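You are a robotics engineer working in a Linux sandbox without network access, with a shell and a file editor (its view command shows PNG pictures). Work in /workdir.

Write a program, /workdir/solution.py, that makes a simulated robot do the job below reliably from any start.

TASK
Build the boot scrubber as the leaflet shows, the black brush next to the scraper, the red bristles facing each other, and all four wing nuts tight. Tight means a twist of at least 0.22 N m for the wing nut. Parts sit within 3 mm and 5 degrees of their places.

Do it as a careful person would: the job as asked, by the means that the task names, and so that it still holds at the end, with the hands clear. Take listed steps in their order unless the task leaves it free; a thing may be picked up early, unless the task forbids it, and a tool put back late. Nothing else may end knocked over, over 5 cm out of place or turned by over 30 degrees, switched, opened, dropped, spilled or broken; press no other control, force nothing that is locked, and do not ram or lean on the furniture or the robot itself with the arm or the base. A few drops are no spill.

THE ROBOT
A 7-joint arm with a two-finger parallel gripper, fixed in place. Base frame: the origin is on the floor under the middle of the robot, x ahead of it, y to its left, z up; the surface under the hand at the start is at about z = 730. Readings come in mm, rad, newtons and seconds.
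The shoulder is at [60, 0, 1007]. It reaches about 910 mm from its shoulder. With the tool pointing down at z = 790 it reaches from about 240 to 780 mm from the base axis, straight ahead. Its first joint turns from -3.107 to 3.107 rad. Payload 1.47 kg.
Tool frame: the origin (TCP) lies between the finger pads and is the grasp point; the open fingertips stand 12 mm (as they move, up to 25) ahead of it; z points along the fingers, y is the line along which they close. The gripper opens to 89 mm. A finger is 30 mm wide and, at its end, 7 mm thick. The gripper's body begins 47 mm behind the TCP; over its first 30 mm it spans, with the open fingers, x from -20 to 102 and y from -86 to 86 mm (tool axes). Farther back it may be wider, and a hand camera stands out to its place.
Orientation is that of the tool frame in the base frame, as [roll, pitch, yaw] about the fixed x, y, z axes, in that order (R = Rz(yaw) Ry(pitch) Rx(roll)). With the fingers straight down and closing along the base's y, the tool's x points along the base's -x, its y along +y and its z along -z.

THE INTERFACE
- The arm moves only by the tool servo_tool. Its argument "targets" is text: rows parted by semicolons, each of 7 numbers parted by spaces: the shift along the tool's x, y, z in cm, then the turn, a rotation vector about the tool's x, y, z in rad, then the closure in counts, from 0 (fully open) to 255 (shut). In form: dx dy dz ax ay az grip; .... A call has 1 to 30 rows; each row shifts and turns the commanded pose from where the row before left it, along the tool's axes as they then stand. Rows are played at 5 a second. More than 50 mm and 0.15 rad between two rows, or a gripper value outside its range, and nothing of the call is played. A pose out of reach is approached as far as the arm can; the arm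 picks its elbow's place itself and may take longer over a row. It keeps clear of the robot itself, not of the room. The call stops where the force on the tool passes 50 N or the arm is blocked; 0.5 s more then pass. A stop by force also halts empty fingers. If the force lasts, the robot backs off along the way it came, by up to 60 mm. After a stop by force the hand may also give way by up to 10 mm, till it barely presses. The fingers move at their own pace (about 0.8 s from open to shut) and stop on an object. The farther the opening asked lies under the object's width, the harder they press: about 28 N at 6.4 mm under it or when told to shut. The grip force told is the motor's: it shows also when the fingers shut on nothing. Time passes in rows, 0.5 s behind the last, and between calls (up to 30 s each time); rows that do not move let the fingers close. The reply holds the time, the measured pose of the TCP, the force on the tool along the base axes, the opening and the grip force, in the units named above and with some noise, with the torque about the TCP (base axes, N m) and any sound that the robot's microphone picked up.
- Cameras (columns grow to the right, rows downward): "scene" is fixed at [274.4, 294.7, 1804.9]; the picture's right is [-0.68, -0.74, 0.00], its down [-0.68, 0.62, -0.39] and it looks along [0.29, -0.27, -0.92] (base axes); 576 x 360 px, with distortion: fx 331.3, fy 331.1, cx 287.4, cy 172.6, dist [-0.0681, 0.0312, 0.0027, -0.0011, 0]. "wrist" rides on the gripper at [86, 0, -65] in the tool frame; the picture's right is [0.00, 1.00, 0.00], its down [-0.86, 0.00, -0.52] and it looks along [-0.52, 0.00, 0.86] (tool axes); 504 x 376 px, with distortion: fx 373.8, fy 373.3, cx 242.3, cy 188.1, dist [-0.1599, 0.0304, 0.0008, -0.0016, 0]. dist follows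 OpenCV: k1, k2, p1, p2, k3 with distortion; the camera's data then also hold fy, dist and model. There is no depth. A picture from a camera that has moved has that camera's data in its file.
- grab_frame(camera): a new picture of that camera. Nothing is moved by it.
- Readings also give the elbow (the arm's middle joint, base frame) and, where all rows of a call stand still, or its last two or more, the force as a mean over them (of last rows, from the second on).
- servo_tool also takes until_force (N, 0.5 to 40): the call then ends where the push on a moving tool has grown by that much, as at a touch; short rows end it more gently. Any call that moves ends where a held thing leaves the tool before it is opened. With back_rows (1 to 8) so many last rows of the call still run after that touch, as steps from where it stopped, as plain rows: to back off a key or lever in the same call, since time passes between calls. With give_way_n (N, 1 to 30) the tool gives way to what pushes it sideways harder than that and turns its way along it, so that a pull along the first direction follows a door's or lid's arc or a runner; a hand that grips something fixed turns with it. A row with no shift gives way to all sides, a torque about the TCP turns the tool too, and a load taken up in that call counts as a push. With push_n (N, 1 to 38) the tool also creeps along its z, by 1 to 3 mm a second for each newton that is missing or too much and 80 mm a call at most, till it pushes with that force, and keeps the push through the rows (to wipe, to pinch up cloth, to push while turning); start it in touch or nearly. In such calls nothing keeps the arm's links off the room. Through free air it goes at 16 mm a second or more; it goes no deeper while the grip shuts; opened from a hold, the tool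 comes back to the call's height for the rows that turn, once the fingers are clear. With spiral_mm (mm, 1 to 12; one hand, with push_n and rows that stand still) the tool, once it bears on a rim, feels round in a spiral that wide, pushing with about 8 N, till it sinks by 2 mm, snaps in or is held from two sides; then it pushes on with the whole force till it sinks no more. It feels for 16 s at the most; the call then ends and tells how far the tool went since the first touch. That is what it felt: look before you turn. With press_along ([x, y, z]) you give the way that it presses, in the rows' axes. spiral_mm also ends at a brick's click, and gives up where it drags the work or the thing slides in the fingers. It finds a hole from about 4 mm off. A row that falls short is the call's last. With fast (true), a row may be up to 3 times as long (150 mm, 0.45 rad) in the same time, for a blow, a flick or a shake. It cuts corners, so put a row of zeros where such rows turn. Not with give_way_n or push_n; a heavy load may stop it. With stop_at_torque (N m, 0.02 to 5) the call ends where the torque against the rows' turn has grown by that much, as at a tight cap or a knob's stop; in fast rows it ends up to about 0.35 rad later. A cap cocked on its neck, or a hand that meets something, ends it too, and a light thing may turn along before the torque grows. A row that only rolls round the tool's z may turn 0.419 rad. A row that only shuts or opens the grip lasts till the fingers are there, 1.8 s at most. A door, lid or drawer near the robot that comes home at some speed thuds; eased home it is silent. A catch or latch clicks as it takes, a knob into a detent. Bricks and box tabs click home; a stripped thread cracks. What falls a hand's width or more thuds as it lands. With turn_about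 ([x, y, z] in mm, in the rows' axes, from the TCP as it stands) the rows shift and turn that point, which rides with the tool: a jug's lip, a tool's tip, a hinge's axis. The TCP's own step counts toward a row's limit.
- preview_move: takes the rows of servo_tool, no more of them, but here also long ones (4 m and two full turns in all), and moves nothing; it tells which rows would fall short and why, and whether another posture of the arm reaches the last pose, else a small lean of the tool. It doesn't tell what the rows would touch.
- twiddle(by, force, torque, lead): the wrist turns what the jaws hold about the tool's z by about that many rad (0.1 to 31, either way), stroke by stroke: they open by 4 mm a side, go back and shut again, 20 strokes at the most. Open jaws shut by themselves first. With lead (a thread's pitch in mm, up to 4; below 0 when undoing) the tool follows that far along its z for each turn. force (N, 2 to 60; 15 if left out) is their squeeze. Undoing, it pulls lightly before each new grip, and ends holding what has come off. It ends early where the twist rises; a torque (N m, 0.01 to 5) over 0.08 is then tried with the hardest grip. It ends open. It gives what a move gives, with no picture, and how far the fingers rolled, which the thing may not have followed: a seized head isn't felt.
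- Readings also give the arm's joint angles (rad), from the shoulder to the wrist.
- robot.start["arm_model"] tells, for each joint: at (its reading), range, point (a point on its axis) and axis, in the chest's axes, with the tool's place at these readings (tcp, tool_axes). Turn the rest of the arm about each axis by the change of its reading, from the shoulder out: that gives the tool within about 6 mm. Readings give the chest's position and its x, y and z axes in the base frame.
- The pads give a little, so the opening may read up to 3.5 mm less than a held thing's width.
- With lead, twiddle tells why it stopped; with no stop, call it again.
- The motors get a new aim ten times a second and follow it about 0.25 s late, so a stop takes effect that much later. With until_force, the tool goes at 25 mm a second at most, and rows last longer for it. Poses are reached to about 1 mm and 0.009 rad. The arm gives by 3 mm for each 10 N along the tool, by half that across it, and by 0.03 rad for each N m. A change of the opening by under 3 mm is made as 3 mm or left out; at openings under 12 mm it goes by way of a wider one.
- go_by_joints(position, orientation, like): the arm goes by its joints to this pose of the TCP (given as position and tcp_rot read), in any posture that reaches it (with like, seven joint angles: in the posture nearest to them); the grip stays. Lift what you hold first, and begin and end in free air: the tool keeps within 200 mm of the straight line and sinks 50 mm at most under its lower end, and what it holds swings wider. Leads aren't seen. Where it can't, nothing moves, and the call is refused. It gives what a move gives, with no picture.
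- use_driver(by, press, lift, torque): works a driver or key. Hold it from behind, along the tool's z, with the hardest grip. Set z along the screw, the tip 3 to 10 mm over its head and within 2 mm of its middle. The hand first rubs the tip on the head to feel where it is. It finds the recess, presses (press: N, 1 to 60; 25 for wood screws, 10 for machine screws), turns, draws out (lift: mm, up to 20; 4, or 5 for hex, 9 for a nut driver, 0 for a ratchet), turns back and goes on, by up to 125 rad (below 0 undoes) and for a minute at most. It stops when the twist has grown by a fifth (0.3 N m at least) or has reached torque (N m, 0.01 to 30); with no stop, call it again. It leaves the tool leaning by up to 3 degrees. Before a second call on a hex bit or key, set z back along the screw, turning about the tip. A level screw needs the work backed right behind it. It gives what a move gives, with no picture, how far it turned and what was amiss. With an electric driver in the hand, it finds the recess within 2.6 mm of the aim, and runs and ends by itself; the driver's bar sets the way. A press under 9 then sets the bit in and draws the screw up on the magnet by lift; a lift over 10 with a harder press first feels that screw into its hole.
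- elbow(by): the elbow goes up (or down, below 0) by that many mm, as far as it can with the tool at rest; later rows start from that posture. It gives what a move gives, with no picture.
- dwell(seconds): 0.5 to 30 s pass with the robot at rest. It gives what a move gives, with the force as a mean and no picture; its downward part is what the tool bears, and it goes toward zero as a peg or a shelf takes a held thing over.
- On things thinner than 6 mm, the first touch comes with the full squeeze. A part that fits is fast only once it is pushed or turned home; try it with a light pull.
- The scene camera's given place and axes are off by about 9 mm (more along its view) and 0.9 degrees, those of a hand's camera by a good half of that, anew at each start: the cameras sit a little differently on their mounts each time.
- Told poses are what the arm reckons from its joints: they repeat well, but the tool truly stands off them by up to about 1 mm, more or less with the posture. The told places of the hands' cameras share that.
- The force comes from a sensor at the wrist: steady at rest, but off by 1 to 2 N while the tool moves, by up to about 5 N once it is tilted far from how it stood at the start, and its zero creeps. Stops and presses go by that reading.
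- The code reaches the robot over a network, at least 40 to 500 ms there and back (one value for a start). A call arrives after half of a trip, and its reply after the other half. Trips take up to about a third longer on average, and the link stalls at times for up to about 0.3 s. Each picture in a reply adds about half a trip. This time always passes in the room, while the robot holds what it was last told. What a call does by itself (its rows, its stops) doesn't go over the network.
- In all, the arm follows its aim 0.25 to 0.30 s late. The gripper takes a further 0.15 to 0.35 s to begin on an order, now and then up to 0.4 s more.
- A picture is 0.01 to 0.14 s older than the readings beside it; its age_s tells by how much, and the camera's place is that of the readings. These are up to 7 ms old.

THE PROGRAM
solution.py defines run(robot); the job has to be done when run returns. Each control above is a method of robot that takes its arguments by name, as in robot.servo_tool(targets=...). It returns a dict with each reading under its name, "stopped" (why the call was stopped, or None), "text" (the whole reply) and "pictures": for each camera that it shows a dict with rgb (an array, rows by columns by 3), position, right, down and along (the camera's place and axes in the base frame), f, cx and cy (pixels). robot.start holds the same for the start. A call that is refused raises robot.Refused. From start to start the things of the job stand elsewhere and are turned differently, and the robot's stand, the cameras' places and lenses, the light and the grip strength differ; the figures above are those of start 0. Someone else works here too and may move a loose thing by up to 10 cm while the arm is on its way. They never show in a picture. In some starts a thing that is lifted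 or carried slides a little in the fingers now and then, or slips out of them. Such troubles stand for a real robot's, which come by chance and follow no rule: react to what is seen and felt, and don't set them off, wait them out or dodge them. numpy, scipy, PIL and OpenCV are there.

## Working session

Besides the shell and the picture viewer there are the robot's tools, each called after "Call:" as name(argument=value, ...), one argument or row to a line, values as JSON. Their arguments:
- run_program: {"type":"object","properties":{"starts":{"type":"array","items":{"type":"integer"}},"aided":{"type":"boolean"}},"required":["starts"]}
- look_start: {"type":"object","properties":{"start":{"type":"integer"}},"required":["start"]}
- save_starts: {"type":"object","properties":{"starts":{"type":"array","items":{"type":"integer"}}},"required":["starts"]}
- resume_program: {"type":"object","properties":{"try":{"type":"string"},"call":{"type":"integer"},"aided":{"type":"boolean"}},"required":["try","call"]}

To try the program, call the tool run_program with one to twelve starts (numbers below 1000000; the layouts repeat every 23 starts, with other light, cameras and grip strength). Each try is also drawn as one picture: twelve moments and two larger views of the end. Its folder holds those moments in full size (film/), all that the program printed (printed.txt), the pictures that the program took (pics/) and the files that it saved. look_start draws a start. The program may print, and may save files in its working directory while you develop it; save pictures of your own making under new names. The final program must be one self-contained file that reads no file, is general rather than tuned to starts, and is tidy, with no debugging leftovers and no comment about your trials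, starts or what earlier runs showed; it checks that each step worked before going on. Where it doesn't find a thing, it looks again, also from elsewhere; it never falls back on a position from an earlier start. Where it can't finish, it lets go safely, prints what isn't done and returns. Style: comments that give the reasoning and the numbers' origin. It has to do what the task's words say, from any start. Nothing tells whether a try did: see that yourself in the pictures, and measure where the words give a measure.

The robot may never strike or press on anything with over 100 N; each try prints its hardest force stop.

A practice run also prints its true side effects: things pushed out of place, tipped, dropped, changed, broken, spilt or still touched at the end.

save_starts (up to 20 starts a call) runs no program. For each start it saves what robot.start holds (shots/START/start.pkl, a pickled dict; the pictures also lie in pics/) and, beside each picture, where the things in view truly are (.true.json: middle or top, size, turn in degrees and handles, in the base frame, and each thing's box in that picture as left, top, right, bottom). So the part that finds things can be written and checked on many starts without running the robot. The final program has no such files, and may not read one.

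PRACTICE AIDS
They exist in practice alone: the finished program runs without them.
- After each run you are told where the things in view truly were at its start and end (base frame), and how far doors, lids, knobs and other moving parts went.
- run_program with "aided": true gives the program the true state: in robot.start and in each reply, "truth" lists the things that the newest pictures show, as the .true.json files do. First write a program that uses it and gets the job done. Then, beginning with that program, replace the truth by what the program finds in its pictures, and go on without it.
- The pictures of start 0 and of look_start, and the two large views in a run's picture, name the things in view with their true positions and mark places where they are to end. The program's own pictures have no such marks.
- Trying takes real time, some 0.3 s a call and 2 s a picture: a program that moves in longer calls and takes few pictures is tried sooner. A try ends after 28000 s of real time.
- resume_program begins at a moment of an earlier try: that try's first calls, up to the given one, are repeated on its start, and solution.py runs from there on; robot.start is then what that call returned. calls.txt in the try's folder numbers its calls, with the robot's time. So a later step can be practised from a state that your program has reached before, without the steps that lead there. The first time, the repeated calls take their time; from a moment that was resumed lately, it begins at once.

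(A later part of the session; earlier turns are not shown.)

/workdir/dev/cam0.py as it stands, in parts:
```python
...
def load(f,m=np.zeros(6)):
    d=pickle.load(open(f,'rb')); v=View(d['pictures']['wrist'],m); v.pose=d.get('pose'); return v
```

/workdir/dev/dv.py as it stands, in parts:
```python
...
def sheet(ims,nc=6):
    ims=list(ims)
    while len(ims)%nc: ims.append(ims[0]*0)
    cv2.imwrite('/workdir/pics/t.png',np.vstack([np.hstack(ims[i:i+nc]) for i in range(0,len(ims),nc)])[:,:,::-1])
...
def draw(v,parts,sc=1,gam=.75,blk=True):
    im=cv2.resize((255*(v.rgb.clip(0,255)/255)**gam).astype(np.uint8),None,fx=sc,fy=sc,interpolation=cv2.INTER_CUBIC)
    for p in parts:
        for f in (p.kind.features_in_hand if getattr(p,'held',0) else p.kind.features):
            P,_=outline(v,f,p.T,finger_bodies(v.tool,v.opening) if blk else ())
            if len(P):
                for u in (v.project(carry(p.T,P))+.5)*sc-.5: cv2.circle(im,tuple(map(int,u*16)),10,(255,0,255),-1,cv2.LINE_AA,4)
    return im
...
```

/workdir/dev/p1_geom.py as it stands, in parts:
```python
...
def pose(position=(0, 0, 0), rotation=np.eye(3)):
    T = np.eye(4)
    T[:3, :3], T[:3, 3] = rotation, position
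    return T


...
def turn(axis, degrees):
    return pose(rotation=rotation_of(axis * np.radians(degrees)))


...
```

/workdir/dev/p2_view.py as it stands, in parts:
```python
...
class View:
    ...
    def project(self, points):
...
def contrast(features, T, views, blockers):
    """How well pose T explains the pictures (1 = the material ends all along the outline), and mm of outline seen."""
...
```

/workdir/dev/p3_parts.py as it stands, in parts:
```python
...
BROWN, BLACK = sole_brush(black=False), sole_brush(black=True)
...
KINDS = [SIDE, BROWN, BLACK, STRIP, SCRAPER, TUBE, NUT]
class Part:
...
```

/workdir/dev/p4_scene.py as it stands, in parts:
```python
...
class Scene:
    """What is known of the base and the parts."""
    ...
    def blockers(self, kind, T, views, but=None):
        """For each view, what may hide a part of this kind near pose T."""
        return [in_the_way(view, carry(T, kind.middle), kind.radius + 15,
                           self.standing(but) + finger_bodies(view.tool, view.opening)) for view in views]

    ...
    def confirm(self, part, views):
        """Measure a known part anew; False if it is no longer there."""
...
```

```bash
cd /workdir/dev; cat p7_job.py
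```

```text
# ----------------------------------------------------------------------------------------
# The job
# ----------------------------------------------------------------------------------------
THREAD_START = 80.0    # a nut slides down its stud this far before the thread takes it
PITCH = 1.25
TIGHT = 0.36    # N m: well over the 0.22 asked for, even with the sensor's noise
# The leaflet's steps: the kind of part, its seats in the base's frame, and from how high it is guided into them.
STEPS = [
    (BROWN, [shift(x) @ turn(Z, 90) for x in POCKETS_X[:0:-1]], RIM_TOP),
    (BLACK, [shift(POCKETS_X[0]) @ turn(Z, 90)], RIM_TOP),
    (SCRAPER, [shift(SLOT_X) @ turn(Z, 90)], POST_TOP),
    (TUBE, [shift(x, y) for x, y in STUDS], STUD_TOP),
    (SIDE, [shift(12, y, BRUSH_SEAT) @ turn(Z, 180 if y > 0 else 0) for y in STUDS_Y], STUD_TOP),
    (STRIP, [shift(12, y, STRIP_SEAT) for y in STUDS_Y], STUD_TOP),
    (NUT, [shift(x, y, THREAD_START) for x, y in STUDS], STUD_TOP),
]
HAND_CORNERS = np.vstack([solid.corners for solid in GRIPPER_BODY] + [box((-15, 15), (-52, 52), (0, 24)).corners])


class Hand:
    """Moving about over the kit, and looking at it."""

    def __init__(self, robot):
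        self.arm = Arm(robot)
        self.kinematics = self.arm.kinematics
        # Over the tallest thing, a nut on its stud (101 mm), with 12 mm to spare.
        self.safe_height = ROUGH_PLATE_HEIGHT + 113
        self.part, self.held = None, None    # what is in the fingers, and its pose in the tool frame

    def lowest(self, tool):
        points = HAND_CORNERS if self.part is None else np.vstack([HAND_CORNERS, carry(self.held, self.part.kind.corners)])
        return carry(tool, points)[:, 2].min()

    def raised(self, tool, height):
        """The pose from which all of the hand and its load is above `height`, drawn in as far as the reach needs."""
        tool = shift(z=max(0, height - self.lowest(tool))) @ tool
        inward = pose(2 * unit((self.kinematics.shoulder - tool[:3, 3]) * (1, 1, 0)))
        while self.kinematics.stretch(tool) > STRETCH - 6 and tool[0, 3] > 300:
            tool = inward @ tool
        return tool

    def rise(self, height=None):
        goal = self.raised(self.arm.target, height or self.safe_height)
        if goal[2, 3] > self.arm.target[2, 3] + 1:
            self.arm.move(goal)

    def way_is_clear(self, first, last):
        for joints in np.linspace(first, last, 16):
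            tool, points, _ = self.kinematics.forward(joints)
            if min(self.lowest(tool), points[5:, 2].min() - WRIST_RADIUS) < self.safe_height - 6:
                return False
        return True

    def cross_to(self, goal):
        """Up, and over everything to above the goal."""
        arm, solve = self.arm, self.kinematics.solve
        posture = solve(goal)
        for extra in (0, 20, 45, 80, 130) if posture is not None else ():
            start, end = (self.raised(T, self.safe_height + extra) for T in (arm.target, goal))
            first, last = solve(start, arm.joints), solve(end, posture)
            first = arm.joints if first is None else first
            if last is None or not self.way_is_clear(first, last):
                continue
            self.rise(self.safe_height + extra)
            if abs(last - first).max() < 0.3:
                arm.move(end)
            else:
                arm.swing_to(end, last)
            return
        raise Trouble("no clear way was found")

    def look_at(self, point, distance, turned=0, tilts=(25, 31, 15, 40)):
        """A picture with the point in its middle; `turned` is the camera's bearing, from pointing away from the robot."""
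        bearing = np.degrees(np.arctan2(point[1], point[0] - self.kinematics.shoulder[0]))
        for more, aside, tilt in itertools.product((0, 30, 60), (turned, turned / 2, 0, 35, -35), tilts):
            tool = pointing(bearing + aside, tilt)
            tool = placed(tool, point - carry(tool @ self.arm.mount, (distance + more) * Z))
            if self.lowest(tool) > self.safe_height - 4 and self.kinematics.solve(tool) is not None:
                self.cross_to(tool)
                return self.arm.picture()
        return None


class Job(Hand):
    def __init__(self, robot):
        super().__init__(robot)
        LOG['arm'] = self.arm  #DEV
        self.scene = None

    # -- Finding the base and the parts --

    def find_base(self):
        arm = self.arm
        for x, y in ((640, 0), (640, 220), (640, -220), (480, 0), (480, 250), (480, -250)):
            arm.set_opening(FULLY_OPEN)
            views = [self.look_at(np.array([x, y, ROUGH_PLATE_HEIGHT]), 370, tilts=(31,))]
            arm.balance = colour_balance(views[0])
            views[0].set_balance(arm.balance)
            for base in plates_in(views[0])[:2]:
                # From several sides and with several openings, so that camera and base can be told apart.
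                for turned, opening in ((100, 40), (-100, FULLY_OPEN), (-30, 15)):
                    arm.set_opening(opening)
                    views.append(self.look_at(base[:3, 3], 290, turned, tilts=(10, 20)))
                arm.mount, base = calibrate(views, base)
                value, _ = contrast([PLATE_OUTLINE], base, views, [finger_bodies(v.tool, v.opening) for v in views])
                log('base', base[:3, 3], heading(base), value, 'mount', six(step_between(STATED_MOUNT, arm.mount)))  #DEV
                if value > 0.65:
                    self.scene, self.safe_height = Scene(base), base[2, 3] + 113
                    pickle.dump((arm.mount, arm.balance, base), open('calibration.pkl', 'wb'))  #DEV
                    return views
        raise Trouble("the base was not found")

    def take_in(self, views):
        self.scene.forget_what_has_gone(views)
        known = list(self.scene.parts)  #DEV
        self.scene.search(views)
        for p in self.scene.parts:  #DEV
            if p not in known: log('   found', desc(p), p.value, true_of(p, views[-1]))  #DEV
        note(views[-1], self.scene.parts)  #DEV

    def look_over(self, x, y, distance=340, turned=0):
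        """A picture of a place given in the base's frame."""
        self.arm.set_opening(FULLY_OPEN)
        return self.look_at(carry(self.scene.base, (x, y, BOARD_TOP)), distance, turned, tilts=(31, 40, 20))

    def survey(self, earlier):
        views = [self.look_over(x, y) for x, y in ((50, 280), (-170, 280), (-170, -280), (50, -280))]
        self.take_in(earlier + [view for view in views if view])

    def search_for(self, kind):
        """Look round where it was last seen, then all over the table, and again from other sides."""
        grid = [(x, y) for y in (-280, 0, 280, 480, -480) for x in (50, -150, -300)]
        last = self.scene.last_seen.get(kind)
        if last is not None:
            last = carry(inverse(self.scene.base), last)[:2]
            grid = [last] + sorted(grid, key=lambda spot: np.linalg.norm(spot - last))
        earlier = []
        for turned in (0, 70, -70):
            for x, y in grid:
                view = self.look_over(x, y, 300, turned)
                if view:
                    earlier = earlier[-1:] + [view]
                    self.take_in(earlier)
                if self.scene.loose(kind):
                    return
        raise GiveUp(f"no loose {kind.name} was found")

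    # -- Taking a part --

    def close_in(self, part, seats):
        """Bring the open fingers over a part, look at it from there, and return the plan that still holds."""
        arm, scene, views = self.arm, self.scene, []
        if part.kind.small or part.failures:
            arm.set_opening(FULLY_OPEN)
            views = [view for view in [self.look_at(part.middle, 245, (0, 60, -60)[part.failures % 3])] if view]
        for _ in range(5):
            if views:
                if not scene.confirm(part, views[-2:]):
                    log('   not confirmed', desc(part), true_of(part, views[-1])); note(views[-1], [part])  #DEV
                    scene.forget(part)
                    self.take_in(views[-1:])
                    raise Trouble("it is not where it was")
                log('   seen', views[-1].n, desc(part), part.value, true_of(part, views[-1]))  #DEV
                self.take_in(views[-1:])
            planner = Planner(scene, self.kinematics, part, arm.target)
            plan = planner.plan(seats)
            if plan is None:
                raise Trouble("the hand cannot get at it")
            grasp = plan.grasp
            above = self.raised(grasp.tool, carry(part.T, part.kind.corners)[:, 2].max() + 15)
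            arm.set_opening(grasp.opening)
            off = step_between(arm.target, above)
            if views and np.linalg.norm(off[:3]) < 15 and np.linalg.norm(off[3:]) < 0.4:
                arm.move(above)
                log('   plan', 'final' if plan.final else 'stage', attitude(grasp.tool), 'w', grasp.width, grasp.opening, 'cost', grasp.cost, 'grounded' * grasp.grounded, '->', plan.goal[:3, 3], attitude(plan.goal @ inverse(part.T) @ grasp.tool))  #DEV
                return planner, plan
            self.cross_to(above)
            arm.move(above)
            views.append(arm.picture())
        raise Trouble("its pose would not settle")

    def take(self, part, grasp):
        arm = self.arm
        if abs(arm.opening - grasp.opening) > 3:
            arm.grip(grasp.opening)
        if arm.feel(shift(z=5 if grasp.grounded else 0) @ grasp.tool, 6, 5) and arm.tool[2, 3] > grasp.tool[2, 3] + 3:
            raise Trouble("the fingers met something")
        if grasp.grounded:
            arm.feel(shift(z=-5) @ grasp.tool, 3)
        arm.grip(0)
        log('   grip', arm.opening, 'off', six(step_between(grasp.tool, arm.tool)), 'f', arm.force)  #DEV
        if abs(arm.opening - grasp.width) > (2 if grasp.width < 5 else 6 if grasp.by_edges else 3.5):
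            raise Trouble(f"the fingers closed to {arm.opening:.0f} mm")
        # Closing centres the part between the pads; in the other two directions it stays where it was.
        self.part, self.held = part, inverse(grasp.tool) @ part.T
        self.held[:3, 3] -= step_between(grasp.tool, arm.tool)[:3] * (1, 0, 1)
        self.width = arm.opening

    def measure_in_hand(self):
        if abs(self.arm.opening - self.width) > min(8, self.width / 2):
            raise Trouble("it slipped in the fingers")
        view = self.arm.picture()
        held, value = pose_in_hand(self.part.kind, self.held, view)
        log('   in hand', view.n, six(np.r_[(held - self.held)[:3, 3], vector_of(held[:3, :3] @ self.held[:3, :3].T)]), value, 'w', self.arm.opening, desc(Part(self.part.kind, view.tool @ held)), true_of(Part(self.part.kind, view.tool @ held), view)); note(view, [Part(self.part.kind, view.tool @ held)], True)  #DEV
        if value > CONVINCING:
            self.held = held
        return value > CONVINCING

    def let_go(self):
        self.part.T = self.arm.tool @ self.held
        self.arm.grip(self.arm.opening + RELEASE)
        self.part = None

    # -- Putting it down, or building it in --

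    def put_down(self, goal):
        arm, part = self.arm, self.part
        self.cross_to(goal @ inverse(self.held))
        self.measure_in_hand()
        tool = goal @ inverse(self.held)
        arm.move(shift(z=20) @ tool)
        if not arm.feel(shift(z=4) @ tool, 4, 4):
            arm.feel(shift(z=-6) @ tool, 3)
        log('   put down', six(step_between(tool, arm.tool)), 'dz', arm.tool[2, 3] - tool[2, 3], arm.stopped is not None)  #DEV
        self.let_go()
        self.rise()
        if part.kind.small and lean_of(part) < 35:
            part.T = (self.scene.resting_poses(part.kind, stood_up(part)) + [part.T])[0]

    def enter(self, seated, way):
        """Lower the part from over its seat till it is guided. `seated` is the tool's pose at the end, `way` mm under that."""
        arm, kind = self.arm, self.part.kind
        over, inside = shift(z=way + 3) @ seated, shift(z=way - 4.5) @ seated
        if arm.feel(over, 5, 5):
            return False
        if not arm.feel(inside, 3) or arm.tool[2, 3] < inside[2, 3] + 1.5:
            return True
        log('   touch at', arm.tool[2, 3] - seated[2, 3] - way)  #DEV
        if kind in (SIDE, STRIP):
            return False    # pressed on one stud, it would pivot in the fingers
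        down = arm.tool[:3, :3].T @ -Z
        arm.rows([np.zeros(6)] * 2, push_n=8, spiral_mm=4, press_along=down.round(4).tolist())
        log('   spiral to', (arm.tool - seated)[:3, 3], 'way', way, arm.stopped)  #DEV
        return arm.tool[2, 3] < inside[2, 3] + 2

    def build_in(self, planner, goal, entry):
        """True if the held part went into its seat, False if it is held so that it cannot."""
        arm, kind = self.arm, self.part.kind
        way = self.scene.base[2, 3] + entry - carry(goal, kind.corners)[:, 2].min()
        for dx, dy in ((0, 0), (0, 0), (1.3, 0), (-1.3, 0), (0, 1.3), (0, -1.3)):
            self.cross_to(shift(z=way) @ goal @ inverse(self.held))
            seen = self.measure_in_hand()
            if not planner.can_build_in(self.held, self.width, goal, slack=2.5) or (dx and not seen):
                return False
            seated = shift(dx, dy) @ goal @ inverse(self.held)
            arm.move(shift(z=way + 15) @ seated)
            if self.enter(seated, way):
                drop = planner.drop(seated, self.width)
                if arm.tool[2, 3] > seated[2, 3] + drop + 2:
                    arm.feel(shift(z=seated[2, 3] + drop + 1 - arm.target[2, 3]) @ arm.target, 14, 4)
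                log('   lowered', (arm.tool - seated)[:3, 3], 'drop', drop, 'f', arm.force, arm.stopped is not None)  #DEV
                return True
        return False

    def is_seated(self, part, goal):
        """Look whether a part that was let go sits in its place."""
        self.arm.set_opening(FULLY_OPEN)
        for turned in (0, 70):
            part.T = goal
            view = self.look_at(part.middle, 230, turned) if turned else self.arm.picture()
            features = part.kind.features
            blockers = self.scene.blockers(part.kind, goal, [view], part)
            T = fit(features, goal, [view], blockers, np.array([2, 2, 2, 2, 2, 2.0]), pose(part.middle), (3, 1.5, 0.6))
            value, length = contrast(features, T, [view], blockers)
            off = np.linalg.norm(carry(T, part.kind.middle) - part.middle)
            log('   seated?', view.n, value, length, 'off', carry(T, part.kind.middle) - part.middle, six(step_between(goal, T))[3:], true_of(part, view)); note(view, [Part(part.kind, T)])  #DEV
            if value > CONVINCING and length > 2 * part.kind.radius and off < 3:
                return True
        return False

    def screw_down(self, nut):
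        """Turn a nut that sits on its stud down and tight, in half turns."""
        arm = self.arm
        axis, wings = nut.T[:3, 3].copy(), 0
        turned = 0.0
        roll = np.r_[0, 0, 0, 0, 0, 1.0]
        arm.grip(13)
        for stroke in range(24):
            before = arm.joints[6]
            arm.set_opening(50)
            steps = [np.zeros(6)] + [roll * -(np.pi + 0.3) / 9] * 9
            if stroke == 0:
                steps = [np.zeros(6)] + ([roll * -np.pi / 8] * 8 if arm.joints[6] > 0.2 else [])
            arm.rows(steps)
            arm.grip(13)
            sink = np.r_[0, 0, PITCH / 2 / 9, 0, 0, 0] if stroke < 12 else np.zeros(6)
            angle = min(np.pi + 0.3, 2.95 - arm.joints[6])
            done = not arm.rows([roll * angle / 9 + sink] * 9, stop_at_torque=0.1)
            log('   stroke', stroke, arm.joints[6], arm.tool[:3, 3], 'f', arm.force, 't', arm.torque * 100, 'w', arm.opening, arm.stopped)  #DEV
            if done:
                break
        arm.grip(0)
        log('   shut', arm.opening, 'f', arm.force, 't', arm.torque * 100)  #DEV
        for _ in range(6):
            if arm.joints[6] > 2.9:
                break
            done = not arm.rows([roll * 0.04] * 10, stop_at_torque=0.25)
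            log('   tighten', arm.joints[6], 'f', arm.force, 't', arm.torque * 100, 'w', arm.opening, arm.stopped)  #DEV
            if done:
                break
        arm.grip(50)

    def attempt(self, kind, seats, entry):
        """One go at bringing a part nearer to being built in. Returns the seat that it filled, if any."""
        arm, scene = self.arm, self.scene
        if not scene.loose(kind):
            self.search_for(kind)
        # What stands goes first, and what is near the robot before what lies behind it.
        part = min(scene.loose(kind), key=lambda p: (p.failures, lean_of(p) > 35, np.linalg.norm(p.middle[:2])))
        log('fetch', desc(part), 'call', LOG['call'])  #DEV
        part.failures += 1
        planner, plan = self.close_in(part, seats)
        self.take(part, plan.grasp)
        if not plan.final:
            self.put_down(plan.goal)
            part.failures = 0
            return None
        if not self.build_in(planner, plan.goal, entry):
            raise Trouble("it would not go in")
        self.let_go()
        if kind is NUT:
            self.screw_down(part)
        self.rise()
        goal = plan.goal if kind is not NUT else shift(z=NUT_SEAT - THREAD_START) @ placed(arm.tool @ self.held, plan.goal[:3, 3])
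        if not self.is_seated(part, goal):
            log('   NOT SEATED')  #DEV
        part.built_in = True
        return min(range(len(seats)), key=lambda k: np.linalg.norm(seats[k][:2, 3] - goal[:2, 3]))

    def recover(self):
        """Free the hand after a step has gone wrong."""
        arm, part = self.arm, self.part
        if part is not None and arm.opening > self.width / 2:
            self.rise()
            part.T = arm.tool @ self.held
            planner = Planner(self.scene, self.kinematics, part, arm.target)
            for leans in planner.leans():
                for goal in planner.ways_down(self.held, self.width, planner.free_spots()[:30:6], leans):
                    return self.put_down(goal)
        if part is not None:
            part.T = arm.tool @ self.held
            self.scene.forget(part)
            self.part = None
        arm.grip(max(arm.opening + RELEASE, 20))
        self.rise()

    def build(self):
        self.survey(self.find_base())
        for kind, seats, entry in STEPS:
            seats = [self.scene.base @ seat for seat in seats]
            for _ in range(6 * len(seats) + 2):
                try:
                    filled = self.attempt(kind, seats, entry)
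                except (Trouble, self.arm.robot.Refused) as trouble:
                    log('TROUBLE', trouble)  #DEV
                    self.recover()
                    continue
                if filled is not None:
                    del seats[filled]
                if not seats:
                    break
            else:
                raise GiveUp(f"a {kind.name} could not be built in")


def run(robot):
    robot = Spy(robot)  #DEV
    job = Job(robot)
    try:
        job.build()
    except GiveUp as reason:
        print(reason)
    finally:  #DEV
        log('end', time.time() - LOG['t0'])  #DEV
```

```bash
cd /workdir/dev; cat harness.py dv.py build.py tplan.py truth.py
```

```text
# ---- development harness ----
import pickle, time, traceback
np.set_printoptions(precision=1, suppress=True, linewidth=200)
LOG = {'n': 0, 'f': None, 'arm': None, 't0': time.time()}
def log(*a):
    if LOG['f'] is None: LOG['f'] = open('log.txt', 'w')
    arm = LOG['arm']
    print('%6.1f' % (arm.clock if arm else 0), *[round(float(x), 2) if isinstance(x, (float, np.floating)) else x for x in a], file=LOG['f'], flush=True)
def keep(view):
    LOG['n'] += 1; view.n = LOG['n']
    pickle.dump(dict(picture=LOG['pic'], opening=view.opening, mount=view.mount, balance=LOG['arm'].balance if LOG['arm'] else np.ones(3), truth=LOG['truth']), open('v%03d.pkl' % LOG['n'], 'wb'))
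    view.truth = LOG['truth']
def note(view, parts, held=False):
    pickle.dump([(p.kind.name, p.T, held) for p in parts], open('n%03d.pkl' % view.n, 'wb'))
def desc(p):
    t = np.degrees(np.arccos(np.clip(p.T[2, 2], -1, 1)))
    return f"{p.kind.name} {p.middle.round(1)} yaw {heading(p.T):.0f} tilt {t:.0f} xz {np.degrees(np.arcsin(np.clip(p.T[2, 0], -1, 1))):.0f}"
def true_of(p, view):
    L = [t for t in (view.truth or []) if p.kind.name in t['name']]
    if not L: return ''
    t = min(L, key=lambda t: np.linalg.norm(t['centre'] - p.middle))
    return f"| true {t['centre']} yaw {t['yaw']} tilt {t['tilt']}"
def six(step): return np.r_[step[:3], np.degrees(step[3:])].round(1)
class Spy:
    def __init__(s, robot): s.robot = robot; s.start = robot.start; s.Refused = robot.Refused; s.n = 0
    def __getattr__(s, name):
        def call(**k):
            s.n += 1; LOG['call'] = s.n
            r = getattr(s.robot, name)(**k)
            if name == 'grab_frame': LOG['pic'] = r['pictures'][k['camera']]; LOG['truth'] = r.get('truth')
            else:
                extra = [l for l in r['text'].split('\n') if l.split(':')[0] in ('sound', 'heard', 'the tool went since the first touch') or 'thud' in l or 'crack' in l]
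                with open('trace.txt', 'a') as f:
                    print(s.n, r['clock'], name, k['targets'].count(';') + 1 if 'targets' in k else '', {a: b for a, b in k.items() if a not in ('targets', 'like', 'position', 'orientation')}, r['position'], 'f', r['wrist_force'], 't', r['wrist_torque'], 'w', r['grip_width'], r['gripper_force'], 'q', np.round(r['joint angles'], 2).tolist(), (r['stopped'] or '')[:70], extra, file=f)
                if extra and 'touch' not in extra[0]: log('SOUND', extra)
            return r
        return call
def attitude(T): return 'yaw %.0f tilt %.0f roll %.0f' % (heading(T), np.degrees(np.arcsin(T[2, 0])), np.degrees(np.arcsin(T[2, 1])))
import glob
for _f in sorted(glob.glob('/workdir/dev/p[1-9]_*.py')): exec(compile(open(_f).read(),_f,'exec'))
import pickle,glob,re
np.set_printoptions(precision=2,suppress=True,linewidth=200)
MT=pickle.load(open('/workdir/dev/mounts.pkl','rb'))
def ld(run,n):
    f=glob.glob(f'/workdir/runs/{run}*')[0] if '_' not in run else f'/workdir/runs/{run}'
    d=pickle.load(open(f'{f}/{n}.pkl','rb')); m,bal,B=MT[f[-7:]]; v=View(d['pictures']['wrist'],d['pose'][2],m,bal); v.d=d; v.B=B@shift(z=5); return v
def fingers(w):
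    t=23.63-55+np.sqrt(55**2-(w/2-8.92)**2); h=w/2
    return [b for s in(-1,1) for b in (box((-13.8,13.8),(s*h,s*(h+2)),(t-.6,t-42)),box((-15,15),(s*(h+2),s*(h+8)),(t,t-46)),box((-13,13),(s*(h+8),s*(h+14)),(t-15,t-70)))]
def dimfit(items,shape,D,free,reaches=(8,5,3,2,2),prior=np.ones(6)*1e-2,spacing=1.5):
    """items: [pose, views]; shape(D)-> list of (material,[corner arrays])"""
    for reach in reaches:
        C=[]
        for i,(T,V) in enumerate(items):
            for v in V:
                bl=[(f,v.tool) for f in fingers(v.opening)]
                for gi,(mat,cs) in enumerate(shape(D)):
                    sol=[Solid(c,spacing) for c in cs]; ids,P,N=outline(v,sol,T,bl)
                    if len(P)==0: continue
                    E,st=find_edges(v,mat,v.project(carry(T,P)),N,reach); k=st>(.12 if mat in('light','shade') else .35)
                    if k.sum()<3: continue
                    ids=ids[k]; n0=np.cumsum([0]+[len(q.corners) for q in sol])
                    C.append((i,v,gi,np.array([n0[a]+sol[a].ends[0][b] for a,b in ids]),np.array([n0[a]+sol[a].ends[1][b] for a,b in ids]),np.array([sol[a].ends[2][b] for a,b in ids]),N[k],E[k]))
        nf=len(free) if reach<=5 else 0; z0=np.r_[[D[k] for k in free[:nf]],np.zeros(6*len(items))]
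        def res(z):
            S=[np.vstack(cs) for m,cs in shape(dict(D,**dict(zip(free,z[:nf]))))]; Ts=[nudged(it[0],z[nf+6*i:nf+6*i+6]*[1,1,1,.03,.03,.03]) for i,it in enumerate(items)]
            return np.concatenate([((v.project(carry(Ts[i],S[g][a]+f*(S[g][b]-S[g][a])))-E)*N).sum(1) for i,v,g,a,b,f,N,E in C]+[(z[:nf]-z0[:nf])*.3,z[nf:]*np.tile(prior,len(items))])
        r=least_squares(res,z0,loss='cauchy',f_scale=reach/5,max_nfev=15); z=r.x; D.update(zip(free,z[:nf]))
        for i,it in enumerate(items): it[0]=nudged(it[0],z[nf+6*i:nf+6*i+6]*[1,1,1,.03,.03,.03])
    print({k:round(float(v),2) for k,v in D.items()},'med',np.median(abs(r.fun)))
    for T,V in items: print('  ',T[:3,3],'x',T[:3,0],'z',T[:3,2])
def crop(v,T,groups,size=300,r=None,gam=.7):
    pts=np.vstack([v.project(carry(T,s.corners)) for g in groups for s in g]); lo,hi=pts.min(0).clip(0,v.size),pts.max(0).clip(0,v.size); c=(lo+hi)/2; r=r or (hi-lo).max()/2+8; sc=size/2/r
    M=np.array([[sc,0,-sc*(c[0]-r)],[0,sc,-sc*(c[1]-r)]]); im=cv2.warpAffine(v.rgb,M,(size,size),flags=cv2.INTER_CUBIC); im=(255*(im.clip(0,255)/255.)**gam).astype(np.uint8)
    for g in groups:
        _,P,_=outline(v,g,T)
        if len(P):
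            for u in v.project(carry(T,P))*sc+M[:,2]: cv2.circle(im,tuple(map(int,u*16)),14,(255,0,255),-1,cv2.LINE_AA,4)
    return im
def sheet(ims,nc=6):
    ims=list(ims)
    while len(ims)%nc: ims.append(ims[0]*0)
    cv2.imwrite('/workdir/pics/t.png',np.vstack([np.hstack(ims[i:i+nc]) for i in range(0,len(ims),nc)])[:,:,::-1])
def show(items,shape,D,size=300):
    G=[[Solid(c,1.5) for c in cs] for m,cs in shape(D)]
    return [crop(v,T,G,size) for T,V in items for v in V]
def B3(xs,ys,zs): return np.array(list(itertools.product(xs,ys,zs)),float)
def CY(r,zs,x=0,y=0): return np.array([p for z in zs for p in ring(r,z,x,y)])
def ortho(v,T,xs,ys,z,s=10,grid=5,gam=.6,norm=True):
    """top view in frame T at height z; x to the right, y up"""
    gx=np.arange(xs[0],xs[1],1/s); gy=np.arange(ys[1],ys[0],-1/s); P=np.stack([*np.meshgrid(gx,gy),np.full((len(gy),len(gx)),float(z))],-1)
    u=np.float32(v.project(carry(T,P))); im=cv2.remap(v.rgb,u[...,0],u[...,1],cv2.INTER_CUBIC).clip(0,255)
    if norm: im=im*255/max(60,np.percentile(im,99))
    im=np.ascontiguousarray((255*(im.clip(0,255)/255)**gam).astype(np.uint8))
    for x in np.arange(np.ceil(xs[0]/grid)*grid,xs[1],grid):
        for y in np.arange(np.ceil(ys[0]/grid)*grid,ys[1],grid): cv2.circle(im,(int((x-xs[0])*s),int((ys[1]-y)*s)),1,(255,255,0),-1)
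        if x%(2*grid)==0: cv2.putText(im,'%d'%x,(int((x-xs[0])*s)-8,10),0,.35,(255,0,0),1)
    for y in np.arange(np.ceil(ys[0]/grid/2)*grid*2,ys[1],grid*2): cv2.putText(im,'%d'%y,(0,int((ys[1]-y)*s)+3),0,.35,(255,0,0),1)
    return im
def draw(v,parts,sc=1,gam=.75,blk=True):
    im=cv2.resize((255*(v.rgb.clip(0,255)/255)**gam).astype(np.uint8),None,fx=sc,fy=sc,interpolation=cv2.INTER_CUBIC)
    for p in parts:
        for f in (p.kind.features_in_hand if getattr(p,'held',0) else p.kind.features):
            P,_=outline(v,f,p.T,finger_bodies(v.tool,v.opening) if blk else ())
            if len(P):
                for u in (v.project(carry(p.T,P))+.5)*sc-.5: cv2.circle(im,tuple(map(int,u*16)),10,(255,0,255),-1,cv2.LINE_AA,4)
    return im
def desc(p):
    t=np.degrees(np.arccos(np.clip(p.T[2,2],-1,1)))
    return f"{p.kind.name} {p.middle.round(1)} yaw {heading(p.T):.0f} tilt {t:.0f} xz {np.degrees(np.arcsin(p.T[2,0])):.0f} v {getattr(p,'value',0):.2f}"
"""build.py final | dev | exp FILE"""
import sys,glob,re
mode=sys.argv[1]
src='\n\n'.join(open(f).read().strip('\n')+'\n' for f in sorted(glob.glob('/workdir/dev/p[0-9]_*.py')))
if mode=='final':
    src='\n'.join(l for l in src.split('\n') if not l.rstrip().endswith('#DEV'))
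else:
    src+=open('/workdir/dev/harness.py').read()
    if mode=='exp': src+='\n'+open(sys.argv[2]).read()
compile(src,'solution','exec')
open('/workdir/solution.py','w').write(src); print(len(src.split('\n')),'lines')
from dv import *
import time,sys,os
K=Kinematics(pickle.load(open('../shots/0/start.pkl','rb')))
def ang(T): return 'yaw %.0f tilt %.0f roll %.0f'%(heading(T),np.degrees(np.arcsin(T[2,0])),np.degrees(np.arcsin(T[2,1])))
for s in map(int,sys.argv[1:]):
    V=[ld(f'008_start{s}',n) for n in 'o0 o1 o2 o3 o4 o5 o6'.split()]
    S=Scene(V[0].B); S.search(V); B=S.base
    steps=[(BROWN,[shift(x)@turn(Z,90)]) for x in POCKETS_X[:0:-1]]+[(BLACK,[shift(POCKETS_X[0])@turn(Z,90)]),(SCRAPER,[shift(SLOT_X)@turn(Z,90)])]+[(TUBE,[shift(x,y)]) for x,y in STUDS]+[(SIDE,[shift(12,y,BRUSH_SEAT)@turn(Z,180*(y>0))]) for y in STUDS_Y]+[(STRIP,[shift(12,y,STRIP_SEAT)]) for y in STUDS_Y]+[(NUT,[shift(x,y,81)]) for x,y in STUDS]
    print('start',s)
    for kind,seats in steps:
        seats=[B@x for x in seats]
        if not S.loose(kind): print('  none',kind.name); continue
        for k in range(4):
            p=min(S.loose(kind),key=lambda p:lean_of(p)//30*1000+np.hypot(*p.middle[:2])) if k==0 else p
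            t=time.time(); P=Planner(S,K,p,pointing(0)); pl=P.plan(seats)
            if pl is None: G=P.grasps(); print('  NO PLAN',desc(p),len(G),len(P.free_spots()),[(g.cost,P.reachable(g.tool)) for g in G[:3]]); pickle.dump((S,S.parts.index(p),seats),open(f'/tmp/np{s}{kind.name[:4]}{len(S.parts)}.pkl','wb')) if 0 else 0; S.parts.remove(p); break
            held=inverse(pl.grasp.tool)@p.T; put=pl.goal@inverse(held)
            print('  ',desc(p)[:-7],'|',ang(pl.grasp.tool),'c %.0f'%pl.grasp.cost,'G'*pl.grasp.grounded,'->',pl.final,pl.goal[:3,3].round(),ang(put),'drop %.1f'%P.drop(put,pl.grasp.width),'%.1fs'%(time.time()-t))
            p.T=pl.goal
            if pl.final: p.built_in=True; break
            R=S.resting_poses(kind,pose(p.middle,rotation_of(swing(p.T[:3,2],Z))@p.T[:3,:3])@pose(-kind.middle)) if kind is NUT and lean_of(p)<40 else []
            if R: p.T=R[0]
import json,glob,numpy as np
def things(s):
    seen={}
    for f in glob.glob(f'/workdir/shots/{s}/pics/*.true.json'):
        d=json.load(open(f)); d=d if isinstance(d,list) else d.get('things',d)
        for t in d: seen[(t['name'],tuple(t['centre']))]=t
    return list(seen.values())
if __name__=='__main__':
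  for s in range(23):
    T=things(s); b=[t for t in T if 'black' in t['name']][0]; x,y,_=b['centre']; az=np.degrees(np.arctan2(y,x-60))
    print(s,'black r %.0f yaw %s rel-radial %.0f'%(np.hypot(x-60,y),b['yaw'],(b['yaw']-az+90)%180-90),'| side',[(round(np.hypot(t['centre'][0]-60,t['centre'][1])),t['yaw']) for t in T if 'side' in t['name']],'| brown',[(round(np.hypot(t['centre'][0]-60,t['centre'][1])),t['yaw']) for t in T if 'brown' in t['name']],'| tubes lying',sum(t['tilt']>45 for t in T if 'tube' in t['name']),'| nut tilt',[t['tilt'] for t in T if 'nut' in t['name']])
```

```bash
cd /workdir/dev; cat >> dv.py <<'E'
KN={k.name:k for k in KINDS}
def lv(run,n):
    f=f'/workdir/runs/{run}'; d=pickle.load(open(f'{f}/v{n:03d}.pkl','rb'))
    try: m,bal,B=pickle.load(open(f'{f}/calibration.pkl','rb'))
    except Exception: m,bal,B=d['mount'],d['balance'],None
    v=View(d['picture'],d['opening'],m,bal); v.truth=d['truth']; v.B=B; v.n=n; v.parts=[]
    try:
        for name,T,held in pickle.load(open(f'{f}/n{n:03d}.pkl','rb')):
            p=Part(KN[name],T); p.held=held; v.parts.append(p)
    except FileNotFoundError: pass
    return v
def lab(im,t): im=np.ascontiguousarray(im); cv2.putText(im,str(t),(4,14),0,.5,(255,255,0),1,cv2.LINE_AA); return im
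E
cat > see.py <<'E'
"""see.py [-s scale] run:n,n ..."""
from dv import *
import sys
a=sys.argv[1:]; sc=1; nc=3; raw=False
while a[0].startswith('-'):
    if a[0]=='-s': sc=float(a[1]); a=a[2:]
    elif a[0]=='-c': nc=int(a[1]); a=a[2:]
    elif a[0]=='-r': raw=True; a=a[1:]
ims=[]
for x in a:
    run,ns=x.split(':')
    run=glob.glob(f'/workdir/runs/{run.split("_")[0]}_start{run.split("_")[1]}')[0].split('/')[-1]
    for n in ns.split(','):
        v=lv(run,int(n)); ims.append(lab(draw(v,[] if raw else v.parts,sc),x.split(':')[0]+':'+n))
sheet(ims,min(nc,len(ims)))
E
python3 see.py 011_0:17 011_3:18 011_1:17,21,20 011_20:20,19,18 011_0:15; grep -n "go_by" ../runs/011_start1/trace.txt | tail -2; tail -5 ../runs/011_start1/calls.txt; tail -3 ../runs/011_start1/trace.txt
```

```text
48:67 118.9 go_by_joints  {} [377.6, -151.2, 904.4] f [0.1, 0.0, -0.5] t [-0.02, -0.01, 0.0] w 39.1 23.2 q [-0.25, -0.12, -0.02, 2.35, -0.32, 1.19, 0.41]  []
54:74 130.1 go_by_joints  {} [352.0, -166.5, 897.5] f [-0.1, -0.1, 0.2] t [0.04, -0.01, 0.0] w 48.5 0.1 q [-0.7, -0.44, -0.03, 2.74, 0.58, 0.81, -1.7]  []
78 134.4 s servo_tool
79 135.9 s servo_tool
80 137.0 s servo_tool
81 137.9 s servo_tool
82 138.8 s servo_tool
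84 137.0 servo_tool 1 {} [352.1, -166.3, 897.6] f [-0.3, -0.2, 0.2] t [0.05, -0.04, -0.01] w 88.7 0.1 q [-0.7, -0.44, -0.03, 2.74, 0.57, 0.81, -1.7]  []
86 137.9 servo_tool 1 {} [352.1, -166.3, 897.6] f [-0.2, -0.2, 0.3] t [0.05, -0.01, 0.0] w 88.7 0.1 q [-0.7, -0.44, -0.03, 2.74, 0.57, 0.81, -1.7]  []
88 138.8 servo_tool 1 {} [352.1, -166.3, 897.6] f [0.0, -0.4, 0.3] t [0.07, 0.01, 0.01] w 88.7 0.0 q [-0.7, -0.44, -0.03, 2.74, 0.57, 0.81, -1.7]  []
```

View /workdir/pics/t.png

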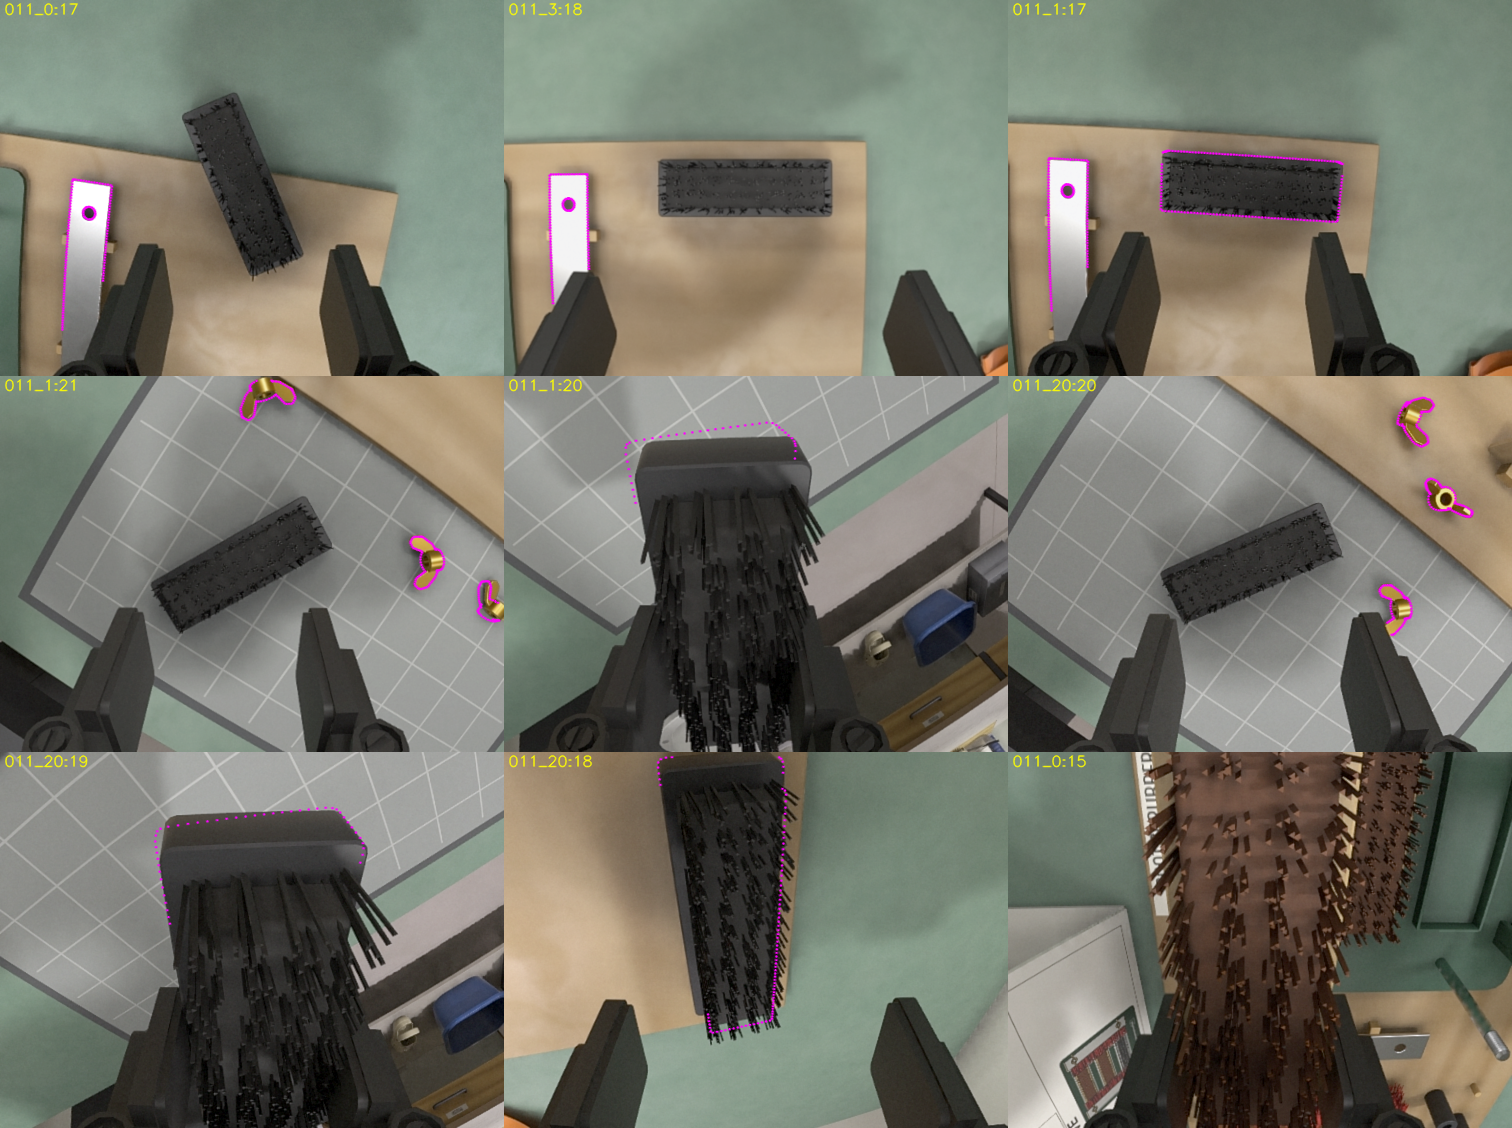

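```bash
cd /workdir/dev; cat > t_.py <<'E'
from dv import *
ims=[]
for run,n,mid,yaw in (('011_start0',17,(802.1,-286.8,760.4),32),('011_start3',18,(776.9,-410.4,760.3),90),('011_start1',21,(372.8,-159.1,750.7),-28),('011_start20',20,(401.4,-149.8,749.6),-30)):
    v=lv(run,n); S=Scene(v.B); p=Part(BLACK,pose(mid)@turn(Z,yaw)@pose(-BLACK.middle)); S.parts=[p]
    bl=S.blockers(BLACK,p.T,[v],p); print([contrast([f],p.T,[v],bl) for f in BLACK.features], S.confirm(p,[v]),p.value, v.balance)
    u=v.project(p.middle).astype(int); print(v.rgb[u[1]-5:u[1]+5,u[0]-5:u[0]+5].mean((0,1)))
    ims+= [draw(v,[p]),np.uint8(np.dstack([v.score['black']*255]*3))]
sheet(ims,4)
E
python3 t_.py
```

```text
Traceback (most recent call last):
  File "/workdir/dev/t_.py", line 5, in <module>
    bl=S.blockers(BLACK,p.T,[v],p); print([contrast([f],p.T,[v],bl) for f in BLACK.features], S.confirm(p,[v]),p.value, v.balance)
                                                                                                                        ^^^^^^^^^
AttributeError: 'View' object has no attribute 'balance'
```

View /workdir/pics/t.png

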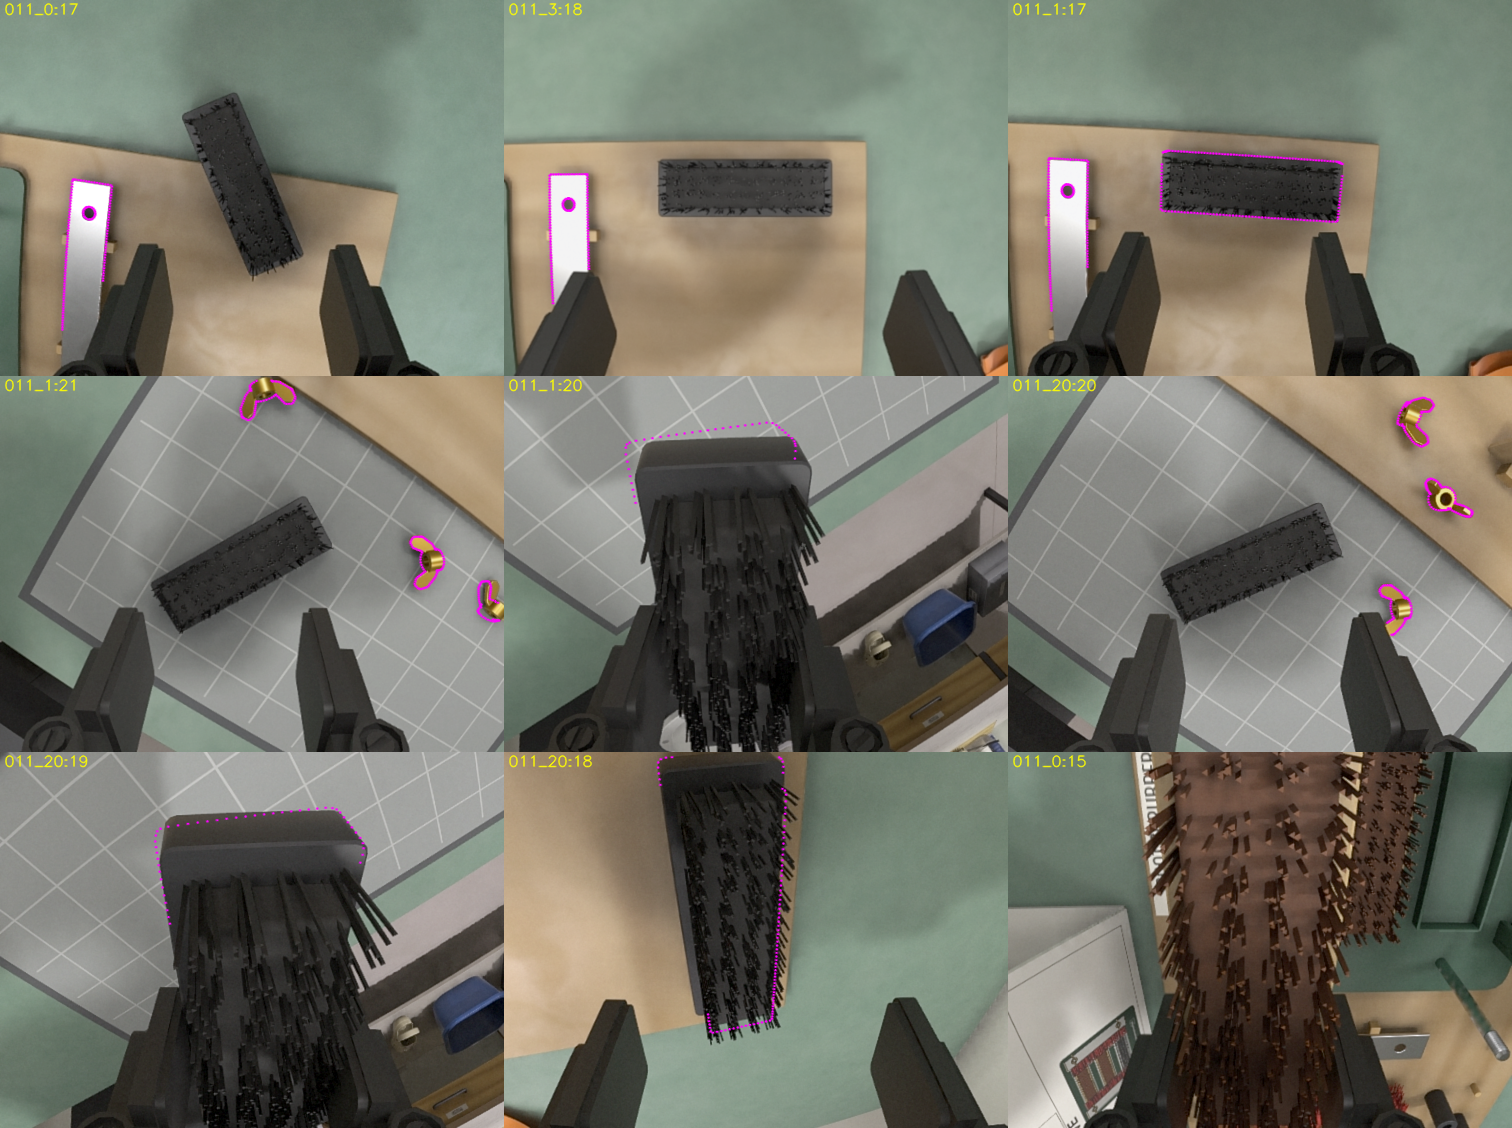

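```bash
cd /workdir/dev; sed -i 's/, v.balance)/)/' t_.py; python3 t_.py
```

```text
[(0.0, 0.0), (0.9940822720527649, 32.0)] False 0.13740307649130573
[23.39 23.07 22.3 ]
[(0.0, 0.0), (1.0, 60.0)] False 0.25959131755257797
[39.25 38.32 37.11]
[(0.0, 0.0), (0.13675493001937866, 38.0)] False 0.09822376240014573
[28.63 27.7  26.84]
[(0.0, 0.0), (0.22733484208583832, 34.0)] False 0.030389882430742025
[29.21 28.62 27.23]
```

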